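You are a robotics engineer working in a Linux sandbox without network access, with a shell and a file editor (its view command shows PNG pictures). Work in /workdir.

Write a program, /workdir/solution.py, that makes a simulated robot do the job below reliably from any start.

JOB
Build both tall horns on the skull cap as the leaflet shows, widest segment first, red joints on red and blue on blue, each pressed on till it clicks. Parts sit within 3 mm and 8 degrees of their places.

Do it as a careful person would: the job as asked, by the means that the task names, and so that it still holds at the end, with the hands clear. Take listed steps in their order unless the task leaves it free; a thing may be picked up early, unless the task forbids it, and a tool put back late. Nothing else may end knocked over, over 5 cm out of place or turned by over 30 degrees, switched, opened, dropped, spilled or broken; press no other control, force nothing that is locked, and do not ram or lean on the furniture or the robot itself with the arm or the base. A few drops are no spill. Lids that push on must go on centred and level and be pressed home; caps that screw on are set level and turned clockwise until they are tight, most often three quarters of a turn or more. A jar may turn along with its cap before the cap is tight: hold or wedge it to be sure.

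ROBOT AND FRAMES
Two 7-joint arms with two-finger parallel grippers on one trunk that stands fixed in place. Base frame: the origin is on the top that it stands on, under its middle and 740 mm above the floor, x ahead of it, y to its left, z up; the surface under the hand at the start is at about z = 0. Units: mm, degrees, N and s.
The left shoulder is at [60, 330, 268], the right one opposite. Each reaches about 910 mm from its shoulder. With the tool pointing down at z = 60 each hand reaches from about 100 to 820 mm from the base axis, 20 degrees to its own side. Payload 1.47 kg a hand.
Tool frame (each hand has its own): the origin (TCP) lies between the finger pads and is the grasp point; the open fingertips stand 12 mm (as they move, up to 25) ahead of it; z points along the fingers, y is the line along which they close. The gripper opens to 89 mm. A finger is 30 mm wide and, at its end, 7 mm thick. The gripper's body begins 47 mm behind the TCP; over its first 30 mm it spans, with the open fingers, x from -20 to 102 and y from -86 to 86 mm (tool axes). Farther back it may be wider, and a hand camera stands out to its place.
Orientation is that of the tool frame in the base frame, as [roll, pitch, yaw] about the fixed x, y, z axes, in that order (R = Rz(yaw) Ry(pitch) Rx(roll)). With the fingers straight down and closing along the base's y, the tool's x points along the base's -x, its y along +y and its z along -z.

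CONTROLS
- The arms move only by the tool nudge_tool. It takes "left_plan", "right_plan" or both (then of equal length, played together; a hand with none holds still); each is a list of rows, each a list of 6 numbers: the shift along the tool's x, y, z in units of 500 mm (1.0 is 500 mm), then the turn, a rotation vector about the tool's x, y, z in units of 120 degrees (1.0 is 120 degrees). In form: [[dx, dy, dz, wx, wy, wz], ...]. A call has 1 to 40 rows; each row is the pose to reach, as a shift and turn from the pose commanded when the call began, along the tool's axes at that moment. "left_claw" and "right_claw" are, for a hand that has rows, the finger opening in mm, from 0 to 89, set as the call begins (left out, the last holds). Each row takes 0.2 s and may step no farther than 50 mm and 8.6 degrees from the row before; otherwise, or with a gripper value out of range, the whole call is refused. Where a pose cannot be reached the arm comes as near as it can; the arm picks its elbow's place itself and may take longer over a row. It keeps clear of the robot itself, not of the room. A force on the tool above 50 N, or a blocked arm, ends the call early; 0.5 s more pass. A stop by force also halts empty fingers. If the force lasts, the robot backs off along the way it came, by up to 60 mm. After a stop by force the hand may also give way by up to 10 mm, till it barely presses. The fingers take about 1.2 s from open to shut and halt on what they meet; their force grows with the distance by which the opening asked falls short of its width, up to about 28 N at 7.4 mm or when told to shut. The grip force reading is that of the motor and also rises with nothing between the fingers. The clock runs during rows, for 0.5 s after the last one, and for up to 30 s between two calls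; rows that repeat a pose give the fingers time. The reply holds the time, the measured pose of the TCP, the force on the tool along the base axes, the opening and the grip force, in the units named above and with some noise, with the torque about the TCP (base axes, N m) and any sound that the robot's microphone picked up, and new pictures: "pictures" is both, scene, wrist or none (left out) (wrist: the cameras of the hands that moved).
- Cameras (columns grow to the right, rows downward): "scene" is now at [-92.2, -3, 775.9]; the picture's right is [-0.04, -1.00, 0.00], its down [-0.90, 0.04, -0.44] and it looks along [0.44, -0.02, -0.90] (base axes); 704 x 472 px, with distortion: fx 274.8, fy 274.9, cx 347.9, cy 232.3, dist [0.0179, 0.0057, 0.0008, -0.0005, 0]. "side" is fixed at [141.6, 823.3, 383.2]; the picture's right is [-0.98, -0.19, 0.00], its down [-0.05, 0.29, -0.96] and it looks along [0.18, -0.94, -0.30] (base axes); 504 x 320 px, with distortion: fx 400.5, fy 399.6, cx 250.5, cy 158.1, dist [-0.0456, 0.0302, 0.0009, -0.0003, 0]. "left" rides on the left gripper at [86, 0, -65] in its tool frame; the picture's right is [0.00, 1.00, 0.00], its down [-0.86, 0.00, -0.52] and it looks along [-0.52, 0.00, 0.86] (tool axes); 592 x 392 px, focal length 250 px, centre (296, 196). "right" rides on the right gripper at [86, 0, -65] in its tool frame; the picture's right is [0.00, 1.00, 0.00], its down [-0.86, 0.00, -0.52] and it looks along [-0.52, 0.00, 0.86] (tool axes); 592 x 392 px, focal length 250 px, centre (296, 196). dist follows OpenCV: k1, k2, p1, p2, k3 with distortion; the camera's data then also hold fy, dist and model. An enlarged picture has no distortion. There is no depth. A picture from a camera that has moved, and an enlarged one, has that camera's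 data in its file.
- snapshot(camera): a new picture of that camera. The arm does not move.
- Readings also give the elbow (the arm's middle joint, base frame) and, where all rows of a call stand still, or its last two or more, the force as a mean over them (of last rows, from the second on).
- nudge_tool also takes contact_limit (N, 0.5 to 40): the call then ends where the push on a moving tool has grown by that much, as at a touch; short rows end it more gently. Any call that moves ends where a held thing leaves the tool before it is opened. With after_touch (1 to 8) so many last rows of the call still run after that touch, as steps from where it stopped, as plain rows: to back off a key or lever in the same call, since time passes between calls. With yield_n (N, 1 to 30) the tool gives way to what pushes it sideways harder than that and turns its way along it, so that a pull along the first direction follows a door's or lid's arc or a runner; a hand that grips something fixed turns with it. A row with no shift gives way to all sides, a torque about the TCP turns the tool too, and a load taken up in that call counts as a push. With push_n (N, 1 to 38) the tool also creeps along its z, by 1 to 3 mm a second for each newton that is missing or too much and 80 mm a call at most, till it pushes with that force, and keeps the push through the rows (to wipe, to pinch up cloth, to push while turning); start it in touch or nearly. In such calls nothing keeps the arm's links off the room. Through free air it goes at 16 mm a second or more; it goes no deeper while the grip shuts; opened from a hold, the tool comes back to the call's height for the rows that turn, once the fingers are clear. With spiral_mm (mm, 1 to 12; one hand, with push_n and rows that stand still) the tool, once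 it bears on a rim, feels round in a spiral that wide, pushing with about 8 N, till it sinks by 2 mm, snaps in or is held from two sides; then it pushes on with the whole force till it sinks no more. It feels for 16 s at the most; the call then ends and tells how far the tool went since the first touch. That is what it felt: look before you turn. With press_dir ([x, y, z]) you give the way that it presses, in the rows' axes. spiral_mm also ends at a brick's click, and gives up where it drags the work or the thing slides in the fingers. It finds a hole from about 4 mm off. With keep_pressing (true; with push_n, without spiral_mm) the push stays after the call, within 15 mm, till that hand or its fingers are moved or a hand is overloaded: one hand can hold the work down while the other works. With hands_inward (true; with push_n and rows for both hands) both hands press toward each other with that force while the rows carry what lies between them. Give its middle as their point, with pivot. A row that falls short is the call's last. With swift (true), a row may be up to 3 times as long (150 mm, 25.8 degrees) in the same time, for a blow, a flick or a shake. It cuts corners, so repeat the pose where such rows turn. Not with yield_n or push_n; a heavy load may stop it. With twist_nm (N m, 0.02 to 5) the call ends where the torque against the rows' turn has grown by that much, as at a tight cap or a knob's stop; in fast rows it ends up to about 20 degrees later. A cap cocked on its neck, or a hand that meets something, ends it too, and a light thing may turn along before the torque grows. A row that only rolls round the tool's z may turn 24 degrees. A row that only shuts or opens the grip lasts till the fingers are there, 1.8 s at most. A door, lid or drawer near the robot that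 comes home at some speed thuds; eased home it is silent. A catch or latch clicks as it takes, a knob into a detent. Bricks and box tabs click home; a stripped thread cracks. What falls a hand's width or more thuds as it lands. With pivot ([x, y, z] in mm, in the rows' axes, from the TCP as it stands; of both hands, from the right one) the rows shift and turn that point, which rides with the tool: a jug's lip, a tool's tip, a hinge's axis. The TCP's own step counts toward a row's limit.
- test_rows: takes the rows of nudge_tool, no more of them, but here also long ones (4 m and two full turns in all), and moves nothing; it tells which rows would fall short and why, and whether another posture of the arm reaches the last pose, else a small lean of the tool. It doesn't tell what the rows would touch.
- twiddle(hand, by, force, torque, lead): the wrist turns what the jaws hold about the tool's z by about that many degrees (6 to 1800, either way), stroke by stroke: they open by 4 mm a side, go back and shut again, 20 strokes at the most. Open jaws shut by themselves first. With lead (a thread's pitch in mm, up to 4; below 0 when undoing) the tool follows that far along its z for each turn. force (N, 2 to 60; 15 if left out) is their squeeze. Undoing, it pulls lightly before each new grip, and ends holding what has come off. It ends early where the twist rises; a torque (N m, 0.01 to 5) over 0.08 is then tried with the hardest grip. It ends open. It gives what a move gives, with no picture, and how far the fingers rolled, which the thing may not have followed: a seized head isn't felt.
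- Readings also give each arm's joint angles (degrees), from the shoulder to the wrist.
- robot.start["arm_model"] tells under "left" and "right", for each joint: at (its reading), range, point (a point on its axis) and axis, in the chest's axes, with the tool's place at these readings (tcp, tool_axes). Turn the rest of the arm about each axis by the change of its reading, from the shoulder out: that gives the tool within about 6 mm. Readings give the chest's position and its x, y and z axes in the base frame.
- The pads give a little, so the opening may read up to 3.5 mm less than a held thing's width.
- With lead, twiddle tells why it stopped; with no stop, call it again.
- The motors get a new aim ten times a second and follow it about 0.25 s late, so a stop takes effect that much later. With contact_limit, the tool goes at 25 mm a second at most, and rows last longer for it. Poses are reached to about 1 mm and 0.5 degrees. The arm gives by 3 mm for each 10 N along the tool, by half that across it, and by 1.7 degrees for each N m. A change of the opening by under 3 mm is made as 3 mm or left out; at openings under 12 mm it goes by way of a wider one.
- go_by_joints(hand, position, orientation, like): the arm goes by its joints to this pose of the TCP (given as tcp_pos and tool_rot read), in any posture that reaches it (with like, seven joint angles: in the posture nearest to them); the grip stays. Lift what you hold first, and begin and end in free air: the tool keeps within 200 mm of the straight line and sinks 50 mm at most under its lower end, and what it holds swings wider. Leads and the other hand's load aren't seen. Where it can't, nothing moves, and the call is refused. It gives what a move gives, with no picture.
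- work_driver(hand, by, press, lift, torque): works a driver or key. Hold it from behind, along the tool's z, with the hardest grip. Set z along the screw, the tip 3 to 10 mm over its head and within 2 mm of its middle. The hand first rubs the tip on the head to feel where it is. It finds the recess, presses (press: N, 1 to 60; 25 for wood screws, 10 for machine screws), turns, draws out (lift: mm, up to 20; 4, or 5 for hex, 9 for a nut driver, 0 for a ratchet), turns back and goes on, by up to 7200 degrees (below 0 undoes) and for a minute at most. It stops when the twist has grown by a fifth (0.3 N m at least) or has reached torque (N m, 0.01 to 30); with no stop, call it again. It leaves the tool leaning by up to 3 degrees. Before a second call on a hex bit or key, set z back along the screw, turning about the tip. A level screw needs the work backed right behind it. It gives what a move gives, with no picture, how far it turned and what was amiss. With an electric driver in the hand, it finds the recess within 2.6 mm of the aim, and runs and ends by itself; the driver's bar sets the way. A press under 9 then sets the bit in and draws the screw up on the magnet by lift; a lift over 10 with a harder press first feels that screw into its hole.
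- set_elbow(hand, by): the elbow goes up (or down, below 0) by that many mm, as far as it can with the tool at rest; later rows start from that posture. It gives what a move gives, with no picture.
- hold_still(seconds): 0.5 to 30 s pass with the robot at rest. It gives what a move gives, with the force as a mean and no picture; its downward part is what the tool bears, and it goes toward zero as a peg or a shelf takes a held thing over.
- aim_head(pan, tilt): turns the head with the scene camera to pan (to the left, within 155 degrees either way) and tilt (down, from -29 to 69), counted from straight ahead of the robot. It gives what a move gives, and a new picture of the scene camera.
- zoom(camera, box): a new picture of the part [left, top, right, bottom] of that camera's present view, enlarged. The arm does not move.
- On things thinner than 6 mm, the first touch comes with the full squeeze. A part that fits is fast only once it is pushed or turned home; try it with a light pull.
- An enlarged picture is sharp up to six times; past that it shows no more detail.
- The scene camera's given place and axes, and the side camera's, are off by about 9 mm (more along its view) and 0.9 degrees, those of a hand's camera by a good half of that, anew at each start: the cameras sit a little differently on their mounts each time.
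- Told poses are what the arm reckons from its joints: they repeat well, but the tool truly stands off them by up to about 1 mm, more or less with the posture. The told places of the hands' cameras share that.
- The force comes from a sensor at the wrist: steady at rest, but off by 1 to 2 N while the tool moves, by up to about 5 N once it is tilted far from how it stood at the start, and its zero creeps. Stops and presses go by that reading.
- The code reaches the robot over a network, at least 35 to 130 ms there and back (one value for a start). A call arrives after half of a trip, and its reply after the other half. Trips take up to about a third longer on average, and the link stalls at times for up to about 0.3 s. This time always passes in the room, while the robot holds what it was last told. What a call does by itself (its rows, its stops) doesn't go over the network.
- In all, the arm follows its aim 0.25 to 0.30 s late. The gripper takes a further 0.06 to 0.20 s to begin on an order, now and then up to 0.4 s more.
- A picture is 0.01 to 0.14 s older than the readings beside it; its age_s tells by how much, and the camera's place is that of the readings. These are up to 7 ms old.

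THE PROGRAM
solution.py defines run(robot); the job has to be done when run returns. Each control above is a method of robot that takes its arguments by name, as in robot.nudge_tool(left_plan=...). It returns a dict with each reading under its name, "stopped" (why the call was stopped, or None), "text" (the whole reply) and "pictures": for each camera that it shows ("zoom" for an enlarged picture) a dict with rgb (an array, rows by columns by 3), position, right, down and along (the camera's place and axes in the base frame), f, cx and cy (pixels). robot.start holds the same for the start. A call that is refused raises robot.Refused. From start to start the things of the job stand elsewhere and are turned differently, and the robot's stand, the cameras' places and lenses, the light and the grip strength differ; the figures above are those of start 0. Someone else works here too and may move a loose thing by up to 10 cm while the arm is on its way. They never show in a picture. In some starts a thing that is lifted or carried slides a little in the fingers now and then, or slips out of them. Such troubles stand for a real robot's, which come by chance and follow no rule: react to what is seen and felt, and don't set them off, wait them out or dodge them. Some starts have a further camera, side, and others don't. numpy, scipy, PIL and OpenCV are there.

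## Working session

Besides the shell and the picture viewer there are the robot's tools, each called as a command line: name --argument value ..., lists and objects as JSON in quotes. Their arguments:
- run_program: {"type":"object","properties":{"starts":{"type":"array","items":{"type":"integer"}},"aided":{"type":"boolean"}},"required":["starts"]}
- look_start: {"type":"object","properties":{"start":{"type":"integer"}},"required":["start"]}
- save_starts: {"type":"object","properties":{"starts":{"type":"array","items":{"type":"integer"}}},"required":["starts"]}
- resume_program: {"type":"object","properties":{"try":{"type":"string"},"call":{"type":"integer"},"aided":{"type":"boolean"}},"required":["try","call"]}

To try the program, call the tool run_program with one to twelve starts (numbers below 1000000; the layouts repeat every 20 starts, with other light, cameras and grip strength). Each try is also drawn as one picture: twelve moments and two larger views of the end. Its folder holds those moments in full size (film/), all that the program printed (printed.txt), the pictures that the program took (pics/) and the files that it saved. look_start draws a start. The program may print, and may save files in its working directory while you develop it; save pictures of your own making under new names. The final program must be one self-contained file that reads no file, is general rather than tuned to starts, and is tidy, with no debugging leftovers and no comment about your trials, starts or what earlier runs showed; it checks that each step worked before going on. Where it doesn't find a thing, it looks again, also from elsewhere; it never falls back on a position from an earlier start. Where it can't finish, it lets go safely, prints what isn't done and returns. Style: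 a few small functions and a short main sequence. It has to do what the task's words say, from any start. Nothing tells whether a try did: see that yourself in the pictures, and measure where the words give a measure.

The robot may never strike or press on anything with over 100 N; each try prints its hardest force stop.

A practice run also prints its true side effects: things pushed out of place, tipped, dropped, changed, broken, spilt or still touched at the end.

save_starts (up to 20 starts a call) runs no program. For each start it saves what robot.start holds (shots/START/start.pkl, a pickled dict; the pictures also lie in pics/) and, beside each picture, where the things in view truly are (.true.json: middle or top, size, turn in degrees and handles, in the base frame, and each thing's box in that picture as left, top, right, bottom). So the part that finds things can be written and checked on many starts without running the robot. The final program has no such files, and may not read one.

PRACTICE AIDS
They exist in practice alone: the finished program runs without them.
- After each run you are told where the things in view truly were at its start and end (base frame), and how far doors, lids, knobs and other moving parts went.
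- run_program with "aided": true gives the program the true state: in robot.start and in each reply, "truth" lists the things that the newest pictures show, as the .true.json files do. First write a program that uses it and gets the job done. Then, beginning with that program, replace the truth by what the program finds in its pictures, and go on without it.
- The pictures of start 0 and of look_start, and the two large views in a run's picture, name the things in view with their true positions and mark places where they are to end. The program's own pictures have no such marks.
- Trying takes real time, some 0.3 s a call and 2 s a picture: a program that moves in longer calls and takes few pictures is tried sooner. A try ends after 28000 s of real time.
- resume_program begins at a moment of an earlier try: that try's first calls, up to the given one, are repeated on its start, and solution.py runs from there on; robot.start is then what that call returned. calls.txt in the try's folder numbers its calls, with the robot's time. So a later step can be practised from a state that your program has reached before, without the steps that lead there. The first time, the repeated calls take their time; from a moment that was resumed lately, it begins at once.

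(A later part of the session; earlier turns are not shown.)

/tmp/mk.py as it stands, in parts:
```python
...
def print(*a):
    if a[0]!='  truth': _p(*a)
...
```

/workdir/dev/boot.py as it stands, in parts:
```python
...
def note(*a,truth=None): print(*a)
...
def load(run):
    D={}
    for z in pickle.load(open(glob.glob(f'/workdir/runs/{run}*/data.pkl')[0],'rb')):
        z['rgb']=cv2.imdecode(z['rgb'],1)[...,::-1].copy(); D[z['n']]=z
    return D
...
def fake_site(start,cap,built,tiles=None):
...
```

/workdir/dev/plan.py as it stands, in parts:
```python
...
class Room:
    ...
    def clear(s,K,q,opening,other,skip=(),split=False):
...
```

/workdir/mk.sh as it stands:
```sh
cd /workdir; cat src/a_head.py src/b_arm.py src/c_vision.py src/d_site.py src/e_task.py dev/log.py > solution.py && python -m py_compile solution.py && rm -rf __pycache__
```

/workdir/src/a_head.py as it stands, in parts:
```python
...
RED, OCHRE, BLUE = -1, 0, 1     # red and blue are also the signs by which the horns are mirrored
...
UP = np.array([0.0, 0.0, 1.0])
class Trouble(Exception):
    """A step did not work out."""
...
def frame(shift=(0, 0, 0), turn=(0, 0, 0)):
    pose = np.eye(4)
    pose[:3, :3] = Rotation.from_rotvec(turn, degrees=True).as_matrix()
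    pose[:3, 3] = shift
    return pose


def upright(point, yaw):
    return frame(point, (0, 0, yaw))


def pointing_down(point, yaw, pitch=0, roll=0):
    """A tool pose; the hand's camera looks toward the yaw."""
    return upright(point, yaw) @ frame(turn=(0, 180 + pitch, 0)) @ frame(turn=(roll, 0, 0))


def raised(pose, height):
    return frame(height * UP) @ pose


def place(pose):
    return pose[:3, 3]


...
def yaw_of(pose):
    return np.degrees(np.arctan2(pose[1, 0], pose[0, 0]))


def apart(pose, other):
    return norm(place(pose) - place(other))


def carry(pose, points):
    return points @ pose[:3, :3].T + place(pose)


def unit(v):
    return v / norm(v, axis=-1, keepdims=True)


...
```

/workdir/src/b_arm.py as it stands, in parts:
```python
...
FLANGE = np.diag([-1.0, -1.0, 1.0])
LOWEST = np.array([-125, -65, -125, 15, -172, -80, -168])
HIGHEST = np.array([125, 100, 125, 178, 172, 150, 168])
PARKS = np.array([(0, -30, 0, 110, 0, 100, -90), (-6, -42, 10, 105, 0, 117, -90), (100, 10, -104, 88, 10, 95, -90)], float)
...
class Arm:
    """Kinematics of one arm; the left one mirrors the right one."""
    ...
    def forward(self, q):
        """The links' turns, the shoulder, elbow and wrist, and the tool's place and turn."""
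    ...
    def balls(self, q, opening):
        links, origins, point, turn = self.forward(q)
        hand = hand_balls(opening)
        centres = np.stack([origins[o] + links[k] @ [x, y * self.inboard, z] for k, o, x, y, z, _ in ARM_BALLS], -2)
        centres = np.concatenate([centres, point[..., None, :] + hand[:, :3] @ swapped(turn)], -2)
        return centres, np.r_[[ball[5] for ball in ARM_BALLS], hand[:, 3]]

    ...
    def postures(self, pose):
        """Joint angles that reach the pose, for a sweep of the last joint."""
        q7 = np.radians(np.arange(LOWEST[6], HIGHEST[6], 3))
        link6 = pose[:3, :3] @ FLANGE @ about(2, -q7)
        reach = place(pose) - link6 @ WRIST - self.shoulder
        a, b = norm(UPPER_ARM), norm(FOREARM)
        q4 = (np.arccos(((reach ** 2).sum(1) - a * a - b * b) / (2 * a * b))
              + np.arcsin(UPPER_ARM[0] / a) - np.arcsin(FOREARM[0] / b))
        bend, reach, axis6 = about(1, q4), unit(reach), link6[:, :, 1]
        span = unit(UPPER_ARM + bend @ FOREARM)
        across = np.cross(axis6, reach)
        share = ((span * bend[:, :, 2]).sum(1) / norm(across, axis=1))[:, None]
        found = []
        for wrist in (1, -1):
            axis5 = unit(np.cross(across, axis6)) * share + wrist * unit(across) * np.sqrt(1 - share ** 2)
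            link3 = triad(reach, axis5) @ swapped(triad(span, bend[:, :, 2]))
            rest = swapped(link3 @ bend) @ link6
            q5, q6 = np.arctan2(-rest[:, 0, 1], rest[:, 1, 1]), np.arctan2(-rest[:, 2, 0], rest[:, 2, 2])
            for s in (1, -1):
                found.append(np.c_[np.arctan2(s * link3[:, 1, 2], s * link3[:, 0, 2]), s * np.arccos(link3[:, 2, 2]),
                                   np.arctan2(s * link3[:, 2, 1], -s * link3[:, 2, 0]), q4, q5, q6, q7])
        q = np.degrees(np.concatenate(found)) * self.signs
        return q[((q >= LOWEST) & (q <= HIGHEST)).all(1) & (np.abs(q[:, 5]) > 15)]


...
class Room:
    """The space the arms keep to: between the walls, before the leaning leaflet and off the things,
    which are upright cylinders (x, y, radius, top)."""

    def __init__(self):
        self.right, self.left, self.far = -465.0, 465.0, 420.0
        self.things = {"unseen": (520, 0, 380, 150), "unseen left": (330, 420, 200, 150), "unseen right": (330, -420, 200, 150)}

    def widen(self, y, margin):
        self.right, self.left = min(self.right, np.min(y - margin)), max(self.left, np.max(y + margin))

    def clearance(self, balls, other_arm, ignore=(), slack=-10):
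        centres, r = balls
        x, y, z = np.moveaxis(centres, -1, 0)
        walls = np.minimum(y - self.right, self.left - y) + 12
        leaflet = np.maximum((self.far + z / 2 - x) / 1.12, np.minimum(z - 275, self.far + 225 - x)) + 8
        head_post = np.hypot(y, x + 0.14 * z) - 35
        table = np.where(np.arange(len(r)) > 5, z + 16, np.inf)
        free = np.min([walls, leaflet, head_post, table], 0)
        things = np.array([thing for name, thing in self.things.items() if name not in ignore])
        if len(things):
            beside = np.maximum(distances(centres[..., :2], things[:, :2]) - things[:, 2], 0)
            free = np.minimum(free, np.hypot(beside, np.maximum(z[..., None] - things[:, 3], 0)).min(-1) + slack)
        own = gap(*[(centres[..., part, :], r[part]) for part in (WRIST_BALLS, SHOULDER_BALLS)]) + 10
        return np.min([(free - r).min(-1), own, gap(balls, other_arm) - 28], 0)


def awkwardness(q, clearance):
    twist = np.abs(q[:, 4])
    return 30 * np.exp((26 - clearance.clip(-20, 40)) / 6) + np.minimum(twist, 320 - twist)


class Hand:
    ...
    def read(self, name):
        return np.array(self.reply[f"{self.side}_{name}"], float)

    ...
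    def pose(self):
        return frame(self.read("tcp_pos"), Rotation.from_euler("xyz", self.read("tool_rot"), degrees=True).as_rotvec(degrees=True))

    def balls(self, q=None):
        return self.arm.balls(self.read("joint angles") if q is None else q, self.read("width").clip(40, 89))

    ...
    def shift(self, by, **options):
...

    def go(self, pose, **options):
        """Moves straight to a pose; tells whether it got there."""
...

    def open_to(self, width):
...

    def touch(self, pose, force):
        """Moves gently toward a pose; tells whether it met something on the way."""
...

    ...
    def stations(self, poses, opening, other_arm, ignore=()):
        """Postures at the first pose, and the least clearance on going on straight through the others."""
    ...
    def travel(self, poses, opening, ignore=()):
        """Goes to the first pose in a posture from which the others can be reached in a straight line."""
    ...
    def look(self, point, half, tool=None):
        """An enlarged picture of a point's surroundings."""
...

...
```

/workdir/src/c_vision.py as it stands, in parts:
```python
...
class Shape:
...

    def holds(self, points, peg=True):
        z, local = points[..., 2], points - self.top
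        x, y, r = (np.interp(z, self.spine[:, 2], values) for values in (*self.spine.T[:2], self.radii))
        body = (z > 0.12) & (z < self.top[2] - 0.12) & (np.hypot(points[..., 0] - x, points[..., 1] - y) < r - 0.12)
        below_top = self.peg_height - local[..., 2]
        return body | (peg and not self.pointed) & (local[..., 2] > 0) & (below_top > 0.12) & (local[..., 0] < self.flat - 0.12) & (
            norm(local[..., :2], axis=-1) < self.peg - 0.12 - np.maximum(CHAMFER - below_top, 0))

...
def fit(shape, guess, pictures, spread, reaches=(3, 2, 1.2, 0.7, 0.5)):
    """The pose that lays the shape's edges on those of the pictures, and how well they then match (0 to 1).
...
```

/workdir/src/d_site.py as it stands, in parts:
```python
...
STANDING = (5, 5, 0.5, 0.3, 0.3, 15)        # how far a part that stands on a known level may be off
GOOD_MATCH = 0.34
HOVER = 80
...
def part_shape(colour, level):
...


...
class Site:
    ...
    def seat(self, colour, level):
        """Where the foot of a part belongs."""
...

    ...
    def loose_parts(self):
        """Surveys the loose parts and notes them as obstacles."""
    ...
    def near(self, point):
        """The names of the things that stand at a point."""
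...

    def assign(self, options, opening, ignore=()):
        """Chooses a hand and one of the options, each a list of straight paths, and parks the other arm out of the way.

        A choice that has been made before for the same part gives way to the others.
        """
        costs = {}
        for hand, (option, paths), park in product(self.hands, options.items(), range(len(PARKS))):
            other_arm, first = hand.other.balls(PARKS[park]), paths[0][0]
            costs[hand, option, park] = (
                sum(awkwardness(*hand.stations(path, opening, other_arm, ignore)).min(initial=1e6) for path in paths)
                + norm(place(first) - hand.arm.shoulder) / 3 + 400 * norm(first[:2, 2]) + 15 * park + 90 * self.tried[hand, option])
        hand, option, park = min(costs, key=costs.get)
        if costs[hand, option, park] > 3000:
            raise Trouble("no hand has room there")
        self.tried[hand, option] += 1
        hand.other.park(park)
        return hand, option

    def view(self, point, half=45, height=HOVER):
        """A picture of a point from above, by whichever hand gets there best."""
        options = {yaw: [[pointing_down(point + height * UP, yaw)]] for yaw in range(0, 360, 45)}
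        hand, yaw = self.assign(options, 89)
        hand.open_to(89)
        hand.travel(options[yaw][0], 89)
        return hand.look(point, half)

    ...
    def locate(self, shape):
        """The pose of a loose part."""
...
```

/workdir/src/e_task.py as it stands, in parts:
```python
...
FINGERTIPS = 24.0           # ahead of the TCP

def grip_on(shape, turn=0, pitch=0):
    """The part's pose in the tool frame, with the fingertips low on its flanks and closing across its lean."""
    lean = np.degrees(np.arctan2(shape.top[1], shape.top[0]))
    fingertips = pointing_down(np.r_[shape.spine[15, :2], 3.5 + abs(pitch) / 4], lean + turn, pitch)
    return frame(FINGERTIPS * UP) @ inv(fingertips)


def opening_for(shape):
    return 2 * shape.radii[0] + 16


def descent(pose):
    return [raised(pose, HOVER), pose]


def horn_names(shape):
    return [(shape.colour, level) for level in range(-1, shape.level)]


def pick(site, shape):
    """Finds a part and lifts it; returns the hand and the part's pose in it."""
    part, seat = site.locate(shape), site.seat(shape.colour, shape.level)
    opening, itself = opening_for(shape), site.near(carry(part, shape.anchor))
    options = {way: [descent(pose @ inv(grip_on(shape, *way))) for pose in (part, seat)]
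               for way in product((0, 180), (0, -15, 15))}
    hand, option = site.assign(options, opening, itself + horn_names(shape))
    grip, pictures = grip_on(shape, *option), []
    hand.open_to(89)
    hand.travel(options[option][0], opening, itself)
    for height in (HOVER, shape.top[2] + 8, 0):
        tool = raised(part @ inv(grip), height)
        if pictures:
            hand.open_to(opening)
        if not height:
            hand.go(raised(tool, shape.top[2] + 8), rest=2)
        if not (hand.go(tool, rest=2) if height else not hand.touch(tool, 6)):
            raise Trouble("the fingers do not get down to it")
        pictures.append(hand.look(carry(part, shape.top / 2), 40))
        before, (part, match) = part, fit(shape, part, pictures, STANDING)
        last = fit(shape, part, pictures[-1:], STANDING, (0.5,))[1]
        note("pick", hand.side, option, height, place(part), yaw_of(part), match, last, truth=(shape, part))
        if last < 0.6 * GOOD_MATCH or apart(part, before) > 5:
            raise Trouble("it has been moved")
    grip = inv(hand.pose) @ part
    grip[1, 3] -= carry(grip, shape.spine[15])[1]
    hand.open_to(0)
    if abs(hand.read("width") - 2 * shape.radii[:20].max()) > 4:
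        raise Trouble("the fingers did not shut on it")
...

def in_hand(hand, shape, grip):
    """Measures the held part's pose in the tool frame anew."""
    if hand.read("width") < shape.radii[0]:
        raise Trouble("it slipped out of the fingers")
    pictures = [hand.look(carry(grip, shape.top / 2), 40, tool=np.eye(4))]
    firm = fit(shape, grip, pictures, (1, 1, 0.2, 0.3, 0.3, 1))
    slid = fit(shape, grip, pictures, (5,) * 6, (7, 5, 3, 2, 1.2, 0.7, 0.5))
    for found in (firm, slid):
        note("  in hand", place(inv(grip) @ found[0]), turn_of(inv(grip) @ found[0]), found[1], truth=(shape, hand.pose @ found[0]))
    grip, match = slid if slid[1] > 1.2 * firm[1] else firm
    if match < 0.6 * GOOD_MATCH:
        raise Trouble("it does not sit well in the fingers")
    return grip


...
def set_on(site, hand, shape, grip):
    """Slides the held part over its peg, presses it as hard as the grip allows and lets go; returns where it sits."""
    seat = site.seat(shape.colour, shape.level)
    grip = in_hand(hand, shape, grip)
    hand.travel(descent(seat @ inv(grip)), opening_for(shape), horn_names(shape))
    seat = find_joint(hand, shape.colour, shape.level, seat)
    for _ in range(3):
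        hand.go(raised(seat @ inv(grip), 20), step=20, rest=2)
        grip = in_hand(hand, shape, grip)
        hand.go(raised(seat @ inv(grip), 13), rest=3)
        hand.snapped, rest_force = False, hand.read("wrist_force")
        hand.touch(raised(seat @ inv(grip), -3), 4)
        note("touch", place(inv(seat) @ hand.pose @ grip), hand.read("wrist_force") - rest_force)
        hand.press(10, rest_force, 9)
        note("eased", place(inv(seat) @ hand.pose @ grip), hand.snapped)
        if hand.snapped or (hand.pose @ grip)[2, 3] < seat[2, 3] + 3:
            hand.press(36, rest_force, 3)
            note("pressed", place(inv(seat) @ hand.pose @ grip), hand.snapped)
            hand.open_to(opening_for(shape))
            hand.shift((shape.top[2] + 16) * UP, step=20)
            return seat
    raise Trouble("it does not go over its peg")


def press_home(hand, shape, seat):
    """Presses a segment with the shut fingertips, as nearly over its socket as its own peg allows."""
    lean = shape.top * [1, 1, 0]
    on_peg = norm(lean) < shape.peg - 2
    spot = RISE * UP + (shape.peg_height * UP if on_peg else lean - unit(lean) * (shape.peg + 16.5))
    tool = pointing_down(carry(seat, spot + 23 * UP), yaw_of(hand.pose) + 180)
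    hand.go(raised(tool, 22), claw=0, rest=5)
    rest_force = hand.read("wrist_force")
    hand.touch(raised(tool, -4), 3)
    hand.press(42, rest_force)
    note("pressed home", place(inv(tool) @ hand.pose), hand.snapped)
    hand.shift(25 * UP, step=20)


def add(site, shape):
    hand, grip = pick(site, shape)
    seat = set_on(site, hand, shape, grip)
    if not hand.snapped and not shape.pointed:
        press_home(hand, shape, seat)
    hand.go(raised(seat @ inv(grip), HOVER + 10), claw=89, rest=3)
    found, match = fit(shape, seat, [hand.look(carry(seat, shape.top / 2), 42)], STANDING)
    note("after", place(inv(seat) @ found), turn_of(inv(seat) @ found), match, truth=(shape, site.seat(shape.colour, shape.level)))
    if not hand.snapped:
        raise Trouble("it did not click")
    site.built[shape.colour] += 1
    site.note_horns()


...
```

View /tmp/m.png

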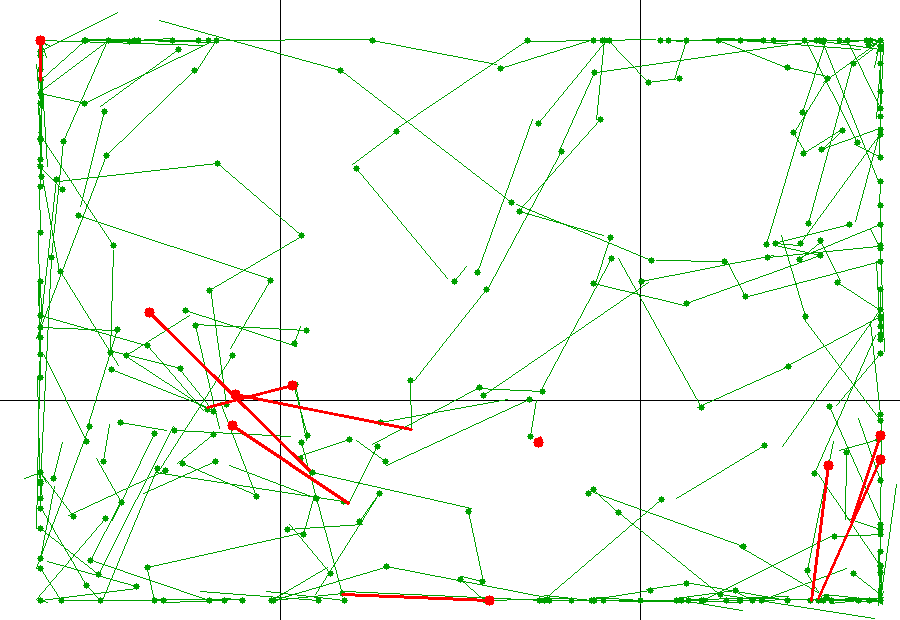

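```bash
cd /workdir && cat > /tmp/a10.py <<'E'
exec(open('dev/boot.py').read())
W=[w for i,w in enumerate(pickle.load(open('runs/031_start0/walk.pkl','rb'))) if i not in (128,129,250,39)]
mid=np.array([3,-34,16,145,-127,-22,56.]); NO={-90:0,-70:-15,-50:-15}; G=[]
for q5 in (-140,-120,-105,-90,-70,-50):
    for q6 in (-30,-15,0,15,30,50):
        q=mid.copy(); q[4:6]=q5,q6; G.append((q6<NO.get(q5,99),mid,q))
A=Arm('left')
def jac(q):
    _,_,p,R=A.forward(q); J=[]
    for i in range(7):
        d=np.zeros(7); d[i]=.01; _,_,p2,R2=A.forward(q+d); J.append(np.r_[(p2-p)/1000,Rotation.from_matrix(R2@R.T).as_rotvec()*.3]/np.radians(.01))
    return np.array(J)
for name,S in (('grid',G),('walk',W)):
    ok=np.array([s[0] for s in S])
    for j in range(7):
        same=np.array([np.linalg.det(np.delete(jac(a),j,0))*np.linalg.det(np.delete(jac(b),j,0))>0 for _,a,b in S])
        print(name,j,'ok&same',(ok&same).sum(),'ok&diff',(ok&~same).sum(),'no&same',(~ok&same).sum(),'no&diff',(~ok&~same).sum())
E
python /tmp/a10.py
cat > /tmp/a11.py <<'E'
exec(open('dev/boot.py').read())
D=load('026_start0'); 
s=fake_site(0,upright((259.9,-10.5,55.4),-.4),{RED:4,BLUE:4},[D[k] for k in (442,443)])
seen=s.loose_parts(); s.room.far=424; s.room.widen(np.array([322,-348]),128)
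for shape,part in ((part_shape(RED,4),upright((192.6,250.5,9.2),76.5)),(part_shape(BLUE,5),upright((191.5,-270.2,9.2),-107))):
 lean = np.degrees(np.arctan2(shape.top[1], shape.top[0])); print()
 for h in s.hands:
  for turn,pitch,roll in product((0,180),(0,-15,15),(0,-6,6,-12,12,-20,20)):
        g=frame(24*UP)@inv(pointing_down(np.r_[shape.spine[15, :2], 3.5+abs(pitch)/4+abs(roll)/3], lean + turn,pitch,roll))
        ob=h.other.balls(PARKS[0])
        q,c=h.stations(descent(part@inv(g)),opening_for(shape),ob,s.near(carry(part,shape.anchor))+horn_names(shape))
        q,c=q[q[:,5]>0],c[q[:,5]>0]
        if not len(q): continue
        a=awkwardness(q,c); i=a.argmin()
        q2,c2=h.stations(descent(s.seat(shape.colour,shape.level)@inv(g)),opening_for(shape),ob,horn_names(shape))
        if a[i]<400 and turn==0: print(h.side,turn,pitch,roll,round(c[i]),round(a[i]),q[i].round(),'seat',awkwardness(q2,c2).min(initial=9999).round())
E
python /tmp/a11.py
```

```text
grid 0 ok&same 10 ok&diff 12 no&same 2 no&diff 12
grid 1 ok&same 10 ok&diff 12 no&same 1 no&diff 13
grid 2 ok&same 9 ok&diff 13 no&same 2 no&diff 12
grid 3 ok&same 18 ok&diff 4 no&same 0 no&diff 14
grid 4 ok&same 16 ok&diff 6 no&same 0 no&diff 14
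grid 5 ok&same 10 ok&diff 12 no&same 2 no&diff 12
grid 6 ok&same 18 ok&diff 4 no&same 0 no&diff 14
walk 0 ok&same 298 ok&diff 22 no&same 3 no&diff 3
walk 1 ok&same 286 ok&diff 34 no&same 4 no&diff 2
walk 2 ok&same 290 ok&diff 30 no&same 3 no&diff 3
walk 3 ok&same 290 ok&diff 30 no&same 2 no&diff 4
walk 4 ok&same 292 ok&diff 28 no&same 3 no&diff 3
walk 5 ok&same 282 ok&diff 38 no&same 4 no&diff 2
walk 6 ok&same 305 ok&diff 15 no&same 2 no&diff 4

right 0 0 -6 15 197 [  64.   29.   13.   97.   -1.   51. -153.] seat 19.0
right 0 0 -12 20 78 [  54.   29.   22.  101.    0.   47. -156.] seat 19.0
right 0 0 -20 11 346 [  38.   31.   38.  105.    0.   42. -159.] seat 20.0
right 0 -15 -12 11 372 [  64.   20.   12.  117.    1.   25. -156.] seat 21.0
right 0 -15 -20 14 223 [  37.   23.   38.  120.   -3.   20. -159.] seat 30.0
right 0 15 0 16 158 [  68.   45.   10.   69.   -0.   80. -153.] seat 25.0
right 0 15 -6 13 253 [  59.   43.   19.   75.   -1.   75. -153.] seat 18.0
right 0 15 -12 15 176 [  50.   42.   29.   79.   -2.   71. -153.] seat 14.0
right 0 15 -20 13 261 [  41.   42.   36.   85.    1.   65. -156.] seat 12.0
left 0 0 -20 11 346 [ 29. -39.   5. 167.   0.  72. -99.] seat 3.0
left 0 -15 -20 14 221 [ 27. -41.  23. 167.   1.  73. -87.] seat 3.0
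left 0 15 -12 22 66 [  12.  -44.    5.  169.   12.   73. -123.] seat 18.0
left 0 15 -20 13 263 [  25.  -34.   -6.  164.    4.   74. -114.] seat 14.0

right 0 0 20 26 39 [  8. -43.  16. 168.   9.  74. -99.] seat 4.0
right 0 15 12 29 34 [   1.  -50.    5.  172.   14.   75. -117.] seat 22.0
right 0 15 20 28 33 [   4.  -39.    5.  167.   11.   76. -114.] seat 16.0
left 0 0 12 14 234 [  44.   39.   38.   90.  -13.   56. -165.] seat 6.0
left 0 0 20 24 58 [  32.   46.   51.   91.  -17.   56. -165.] seat 6.0
```

```bash
cd /workdir && python - <<'E'
s=open('src/b_arm.py').read()
s=s.replace("LOWEST = np.array([-125, -65, -125, 15, -172, -80, -168])\nHIGHEST = np.array([125, 100, 125, 178, 172, 150, 168])",
"LOWEST = np.array([-125, -65, -125, 15, -75, 15, -168])         # the wrist is never flipped\nHIGHEST = np.array([125, 100, 125, 176, 75, 150, 168])")
s=s.replace("return q[((q >= LOWEST) & (q <= HIGHEST)).all(1) & (np.abs(q[:, 5]) > 15)]","return q[((q >= LOWEST) & (q <= HIGHEST)).all(1)]")
s=s.replace('''    twist = np.abs(q[:, 4])
    return 30 * np.exp((26 - clearance.clip(-20, 40)) / 6) + np.minimum(twist, 320 - twist)''','''    return 30 * np.exp((26 - clearance.clip(-20, 40)) / 6) + np.abs(q[:, 4])''')
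s=s.replace("        free = np.min([walls, leaflet, head_post, table], 0)","        shelf = 820 - z - 0.3 * np.maximum(x - 300, 0)\n        free = np.min([walls, leaflet, head_post, table, shelf], 0)")
s=s.replace('''between the walls, before the leaning leaflet and off the things,
    which are''','''between the walls, under the shelf, before the leaning leaflet and off
    the things, which are''')
open('src/b_arm.py','w').write(s)
s=open('src/a_head.py').read()
s=s.replace('''def place(pose):''','''def backed(tool, distance):
    return tool @ frame(-distance * UP)


def place(pose):''',1)
open('src/a_head.py','w').write(s)
s=open('src/d_site.py').read()
s=s.replace('''        options = {yaw: [[pointing_down(point + height * UP, yaw)]] for yaw in range(0, 360, 45)}
        hand, yaw = self.assign(options, 89)
        hand.open_to(89)
        hand.travel(options[yaw][0], 89)
''','''        options = {(yaw, aside): [[pointing_down(point + height * UP, yaw) @ frame((-aside, 0, -aside / 4))]]
                   for aside, yaw in product((0, 80), range(0, 360, 45))}
        hand, option = self.assign(options, 89)
        hand.open_to(89)
        hand.travel(options[option][0], 89)
''')
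a=s.index("        costs = {}\n"); b=s.index("        self.tried[hand, option] += 1")
s=s[:a]+'''        best, choice = 3000, None
        for (rank, (option, paths)), hand, park in product(enumerate(options.items()), self.hands, range(len(PARKS))):
            first = paths[0][0]
            cost = norm(place(first) - hand.arm.shoulder) / 3 + 500 * norm(first[:2, 2]) + 15 * park + 90 * self.tried[hand, option]
            for path in paths:
                if cost < best:
                    cost += awkwardness(*hand.stations(path, opening, hand.other.balls(PARKS[park]), ignore)).min(initial=best)
            if cost + rank < best:
                best, choice = cost + rank, (hand, option, park)
        if not choice:
            raise Trouble("no hand has room there")
        hand, option, park = choice
'''+s[b:]
s=s.replace("(rank, (option, paths)), hand, park in product(enumerate(options.items()), self.hands","(option, paths), hand, park in product(options.items(), self.hands").replace("if cost + rank < best","if cost < best").replace("cost + rank, (hand","cost, (hand")
s=s.replace("frame((-aside, 0, -aside / 4))","frame((-aside, 0, -aside / 4))")
open('src/d_site.py','w').write(s)
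s=open('src/e_task.py').read()
a=s.index("def grip_on"); b=s.index("def in_hand")
s=s[:a]+'''def opening_for(shape):
    return 2 * shape.radii[0] + 16


def grips_on(shape):
    """Poses of the part in the tool frame, by the tool's slant: the pads lie along its lean, low on its flanks."""
    grips = {}
    for (slant, toward), side in product([(0, 0), *product((16, 28), range(0, 360, 45))], (1, -1)):
        z = (upright((0, 0, 0), toward) @ frame(turn=(0, 180 + slant, 0)))[:3, 2]
        y = side * unit(np.cross(shape.spine[60], z))
        tool = np.eye(4)
        tool[:3, :3] = np.c_[np.cross(y, z), y, z]
        height = 3.5 + np.abs(tool[2, :2]) @ [15, opening_for(shape) / 2 + 4]
        tool[:3, 3] = shape.at(height + 3) - 3 * UP
        if height < 17:
            grips[slant, toward, side] = inv(backed(tool, FINGERTIPS))
    return grips


def horn_names(shape):
    return [(shape.colour, level) for level in range(-1, shape.level)]


def pick(site, shape):
    """Finds a part and lifts it; returns the hand and the part's pose in it."""
    part, seat = site.locate(shape), site.seat(shape.colour, shape.level)
    grips, opening, itself = grips_on(shape), opening_for(shape), site.near(carry(part, shape.anchor))
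    options = {way: [[backed(part @ inv(grip), HOVER), part @ inv(grip)], [raised(seat @ inv(grip), HOVER), seat @ inv(grip)]]
               for way, grip in grips.items()}
    hand, way = site.assign(options, opening, itself + horn_names(shape))
    grip, pictures = grips[way], []
    hand.open_to(89)
    hand.travel(options[way][0], opening, itself)
    for distance in (HOVER, shape.top[2] + 8, 0):
        if pictures:
            hand.open_to(opening)
            if not hand.go(backed(part @ inv(grip), shape.top[2] + 8), rest=2) or not distance and hand.touch(part @ inv(grip), 6):
                raise Trouble("the fingers do not get down to it")
        pictures.append(hand.look(carry(part, shape.top / 2), 40))
        before, (part, match) = part, fit(shape, part, pictures, STANDING)
        last = fit(shape, part, pictures[-1:], STANDING, (0.5,))[1]
        note("pick", hand.side, way, distance, place(part), yaw_of(part), match, last, truth=(shape, part))
        if last < 0.6 * GOOD_MATCH or apart(part, before) > 5:
            raise Trouble("it has been moved")
    between = carry(inv(grip), FINGERTIPS * UP)
    grip = inv(hand.pose) @ part
    grip[1, 3] -= carry(grip, between)[1]
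    hand.open_to(0)
    if not 2 * shape.radii[:60].min() - 4 < hand.read("width") < 2 * shape.radii.max() + 2:
        raise Trouble("the fingers did not shut on it")
    for name in itself:
        del site.room.things[name]
    hand.shift(HOVER * UP, step=20)
    return hand, grip


'''+s[b:]
s=s.replace("hand.travel(descent(seat @ inv(grip)), opening_for(shape), horn_names(shape))","hand.travel([raised(seat @ inv(grip), HOVER), seat @ inv(grip)], opening_for(shape), horn_names(shape))")
s=s.replace("            hand.shift((shape.top[2] + 16) * UP, step=20)\n","            hand.go(backed(hand.pose, shape.top[2] + 16), step=20)\n")
s=s.replace('''    tool = pointing_down(carry(seat, spot + 23 * UP), yaw_of(hand.pose) + 180)
''','''    x, y, _ = seat[:3, :3] @ lean
    tool = max((pointing_down(carry(seat, spot + 23 * UP), np.degrees(np.arctan2(y, x)) + turn) for turn in (0, 180)),
               key=lambda tool: tool[:3, 0] @ hand.pose[:3, 0])
''')
s=s.replace("hand.go(raised(seat @ inv(grip), HOVER + 10), claw=89, rest=3)","hand.go(backed(seat @ inv(grip), HOVER + 10), claw=89, rest=3)")
open('src/e_task.py','w').write(s)
s=open('src/c_vision.py').read()
s=s.replace('''    def holds(self''','''    def at(self, height):
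        return np.array([np.interp(height, self.spine[:, 2], values) for values in self.spine.T])

    def holds(self''')
open('src/c_vision.py','w').write(s)
E
cat > /tmp/a11.py <<'E'
exec(open('dev/boot.py').read())
D=load('026_start0'); 
s=fake_site(0,upright((259.9,-10.5,55.4),-.4),{RED:4,BLUE:4},[D[k] for k in (442,443)])
s.tried=Counter(); s.park()
seen=s.loose_parts(); s.room.far=424; s.room.widen(np.array([322,-348]),128)
for shape,part in ((part_shape(RED,4),upright((192.6,250.5,9.2),76.5)),(part_shape(BLUE,5),upright((191.5,-270.2,9.2),-107)),(part_shape(BLUE,6),upright((195.2,-180.3,9.2),-94)),(part_shape(RED,6),upright((277.8,185,9.2),55)),(part_shape(RED,2),upright((195,160,9.2),109)),(part_shape(RED,0),upright((365,230,9.2),99)),(part_shape(BLUE,1),upright((175,-300,9.2),-69))):
    t=time.time(); s.tried.clear(); s.park()
    grips=grips_on(shape); seat=s.seat(shape.colour,shape.level); ign=s.near(carry(part,shape.anchor))+horn_names(shape)
    options = {way: [[backed(part @ inv(grip), HOVER), part @ inv(grip)], [raised(seat @ inv(grip), HOVER), seat @ inv(grip)]] for way, grip in grips.items()}
    for k in range(3):
        try: h,way=s.assign(options,opening_for(shape),ign)
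        except Trouble as e: print(shape.level,e); break
        q,c=h.stations(options[way][0],opening_for(shape),h.other.balls(),ign); i=awkwardness(q,c).argmin(); T=inv(grips[way])
        print(shape.colour,shape.level,len(grips),h.side,way,q[i].round(),c[i].round(),'tips',carry(T,24*UP),'yz',T[2,:2],round(time.time()-t,1))
    point=carry(part,shape.anchor)
    options = {(yaw, aside): [[pointing_down(point + 80 * UP, yaw) @ frame((-aside, 0, -aside / 4))]] for aside, yaw in product((0, 80), range(0, 360, 45))}
    h,o=s.assign(options,89); q,c=h.stations(options[o][0],89,h.other.balls()); i=awkwardness(q,c).argmin(); print('   view',h.side,o,q[i].round(),c[i].round())
E
python /tmp/a11.py
```

```text
-1 4 24 left (16, 270, 1) [ 15. -38.   8. 166.   8.  68. -81.] 29.0 tips [ 6.94 -3.31 11.56] yz [-0.03  0.27] 0.3
-1 4 24 left (16, 270, -1) [ 15. -38.   8. 166.   8.  68.  99.] 29.0 tips [ 6.94 -3.31 11.56] yz [ 0.03 -0.27] 0.6
-1 4 24 left (16, 270, 1) [ 15. -38.   8. 166.   8.  68. -81.] 29.0 tips [ 6.94 -3.31 11.56] yz [-0.03  0.27] 0.9
   view left (45, 80) [   3.  -57.    1.  174.    1.   63. -132.] 40.0
1 5 30 right (28, 180, -1) [ 21. -31.  28. 162.   0.  70. 129.] 31.0 tips [ 6.5   4.89 14.27] yz [0.44 0.17] 0.4
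1 5 30 right (28, 135, -1) [ 13. -21.  11. 156.   2.  73. 132.] 30.0 tips [ 7.27  5.61 16.66] yz [0.35 0.31] 0.7
1 5 30 right (28, 135, 1) [ 13. -21.  11. 156.   2.  73. -48.] 26.0 tips [ 7.27  5.61 16.66] yz [-0.35 -0.31] 1.1
   view right (315, 80) [  -3.  -59.    1.  175.    1.   64. -138.] 40.0
1 6 34 left (0, 0, 1) [  76.   19.   -1.  112.    1.   49. -138.] 23.0 tips [1.61 2.12 3.5 ] yz [-0. -0.] 0.1
1 6 34 left (0, 0, -1) [ 76.  19.  -1. 112.   1.  49.  42.] 23.0 tips [1.61 2.12 3.5 ] yz [0. 0.] 0.2
1 6 34 right (16, 180, 1) [ 29. -33.  30. 161.   8.  62. -75.] 29.0 tips [ 3.06  4.49 10.5 ] yz [-0.22 -0.17] 0.4
   view right (315, 80) [   6.  -52.   22.  172.   20.   59. -126.] 39.0
-1 6 34 left (0, 0, 1) [  29.  -33.    5.  166.    4.   47. -156.] 25.0 tips [ 1.61 -2.12  3.5 ] yz [-0.  0.] 0.1
-1 6 34 left (0, 0, -1) [ 29. -33.   5. 166.   4.  47.  24.] 25.0 tips [ 1.61 -2.12  3.5 ] yz [ 0. -0.] 0.1
-1 6 34 right (0, 0, -1) [ 70.  24.  -4. 104.   2.  52.  72.] 25.0 tips [ 1.61 -2.12  3.5 ] yz [ 0. -0.] 0.2
   view left (90, 80) [ 11. -43.   6. 170.   5.  53. -78.] 40.0
2 no hand has room there
   view left (45, 80) [  12.  -52.   19.  171.   17.   60. -120.] 40.0
0 no hand has room there
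   view left (135, 80) [  9. -39.   1. 166.   1.  53. -36.] 40.0
1 no hand has room there
   view right (45, 80) [  3. -63.  25. 174.  24.  68. 141.] 40.0
```

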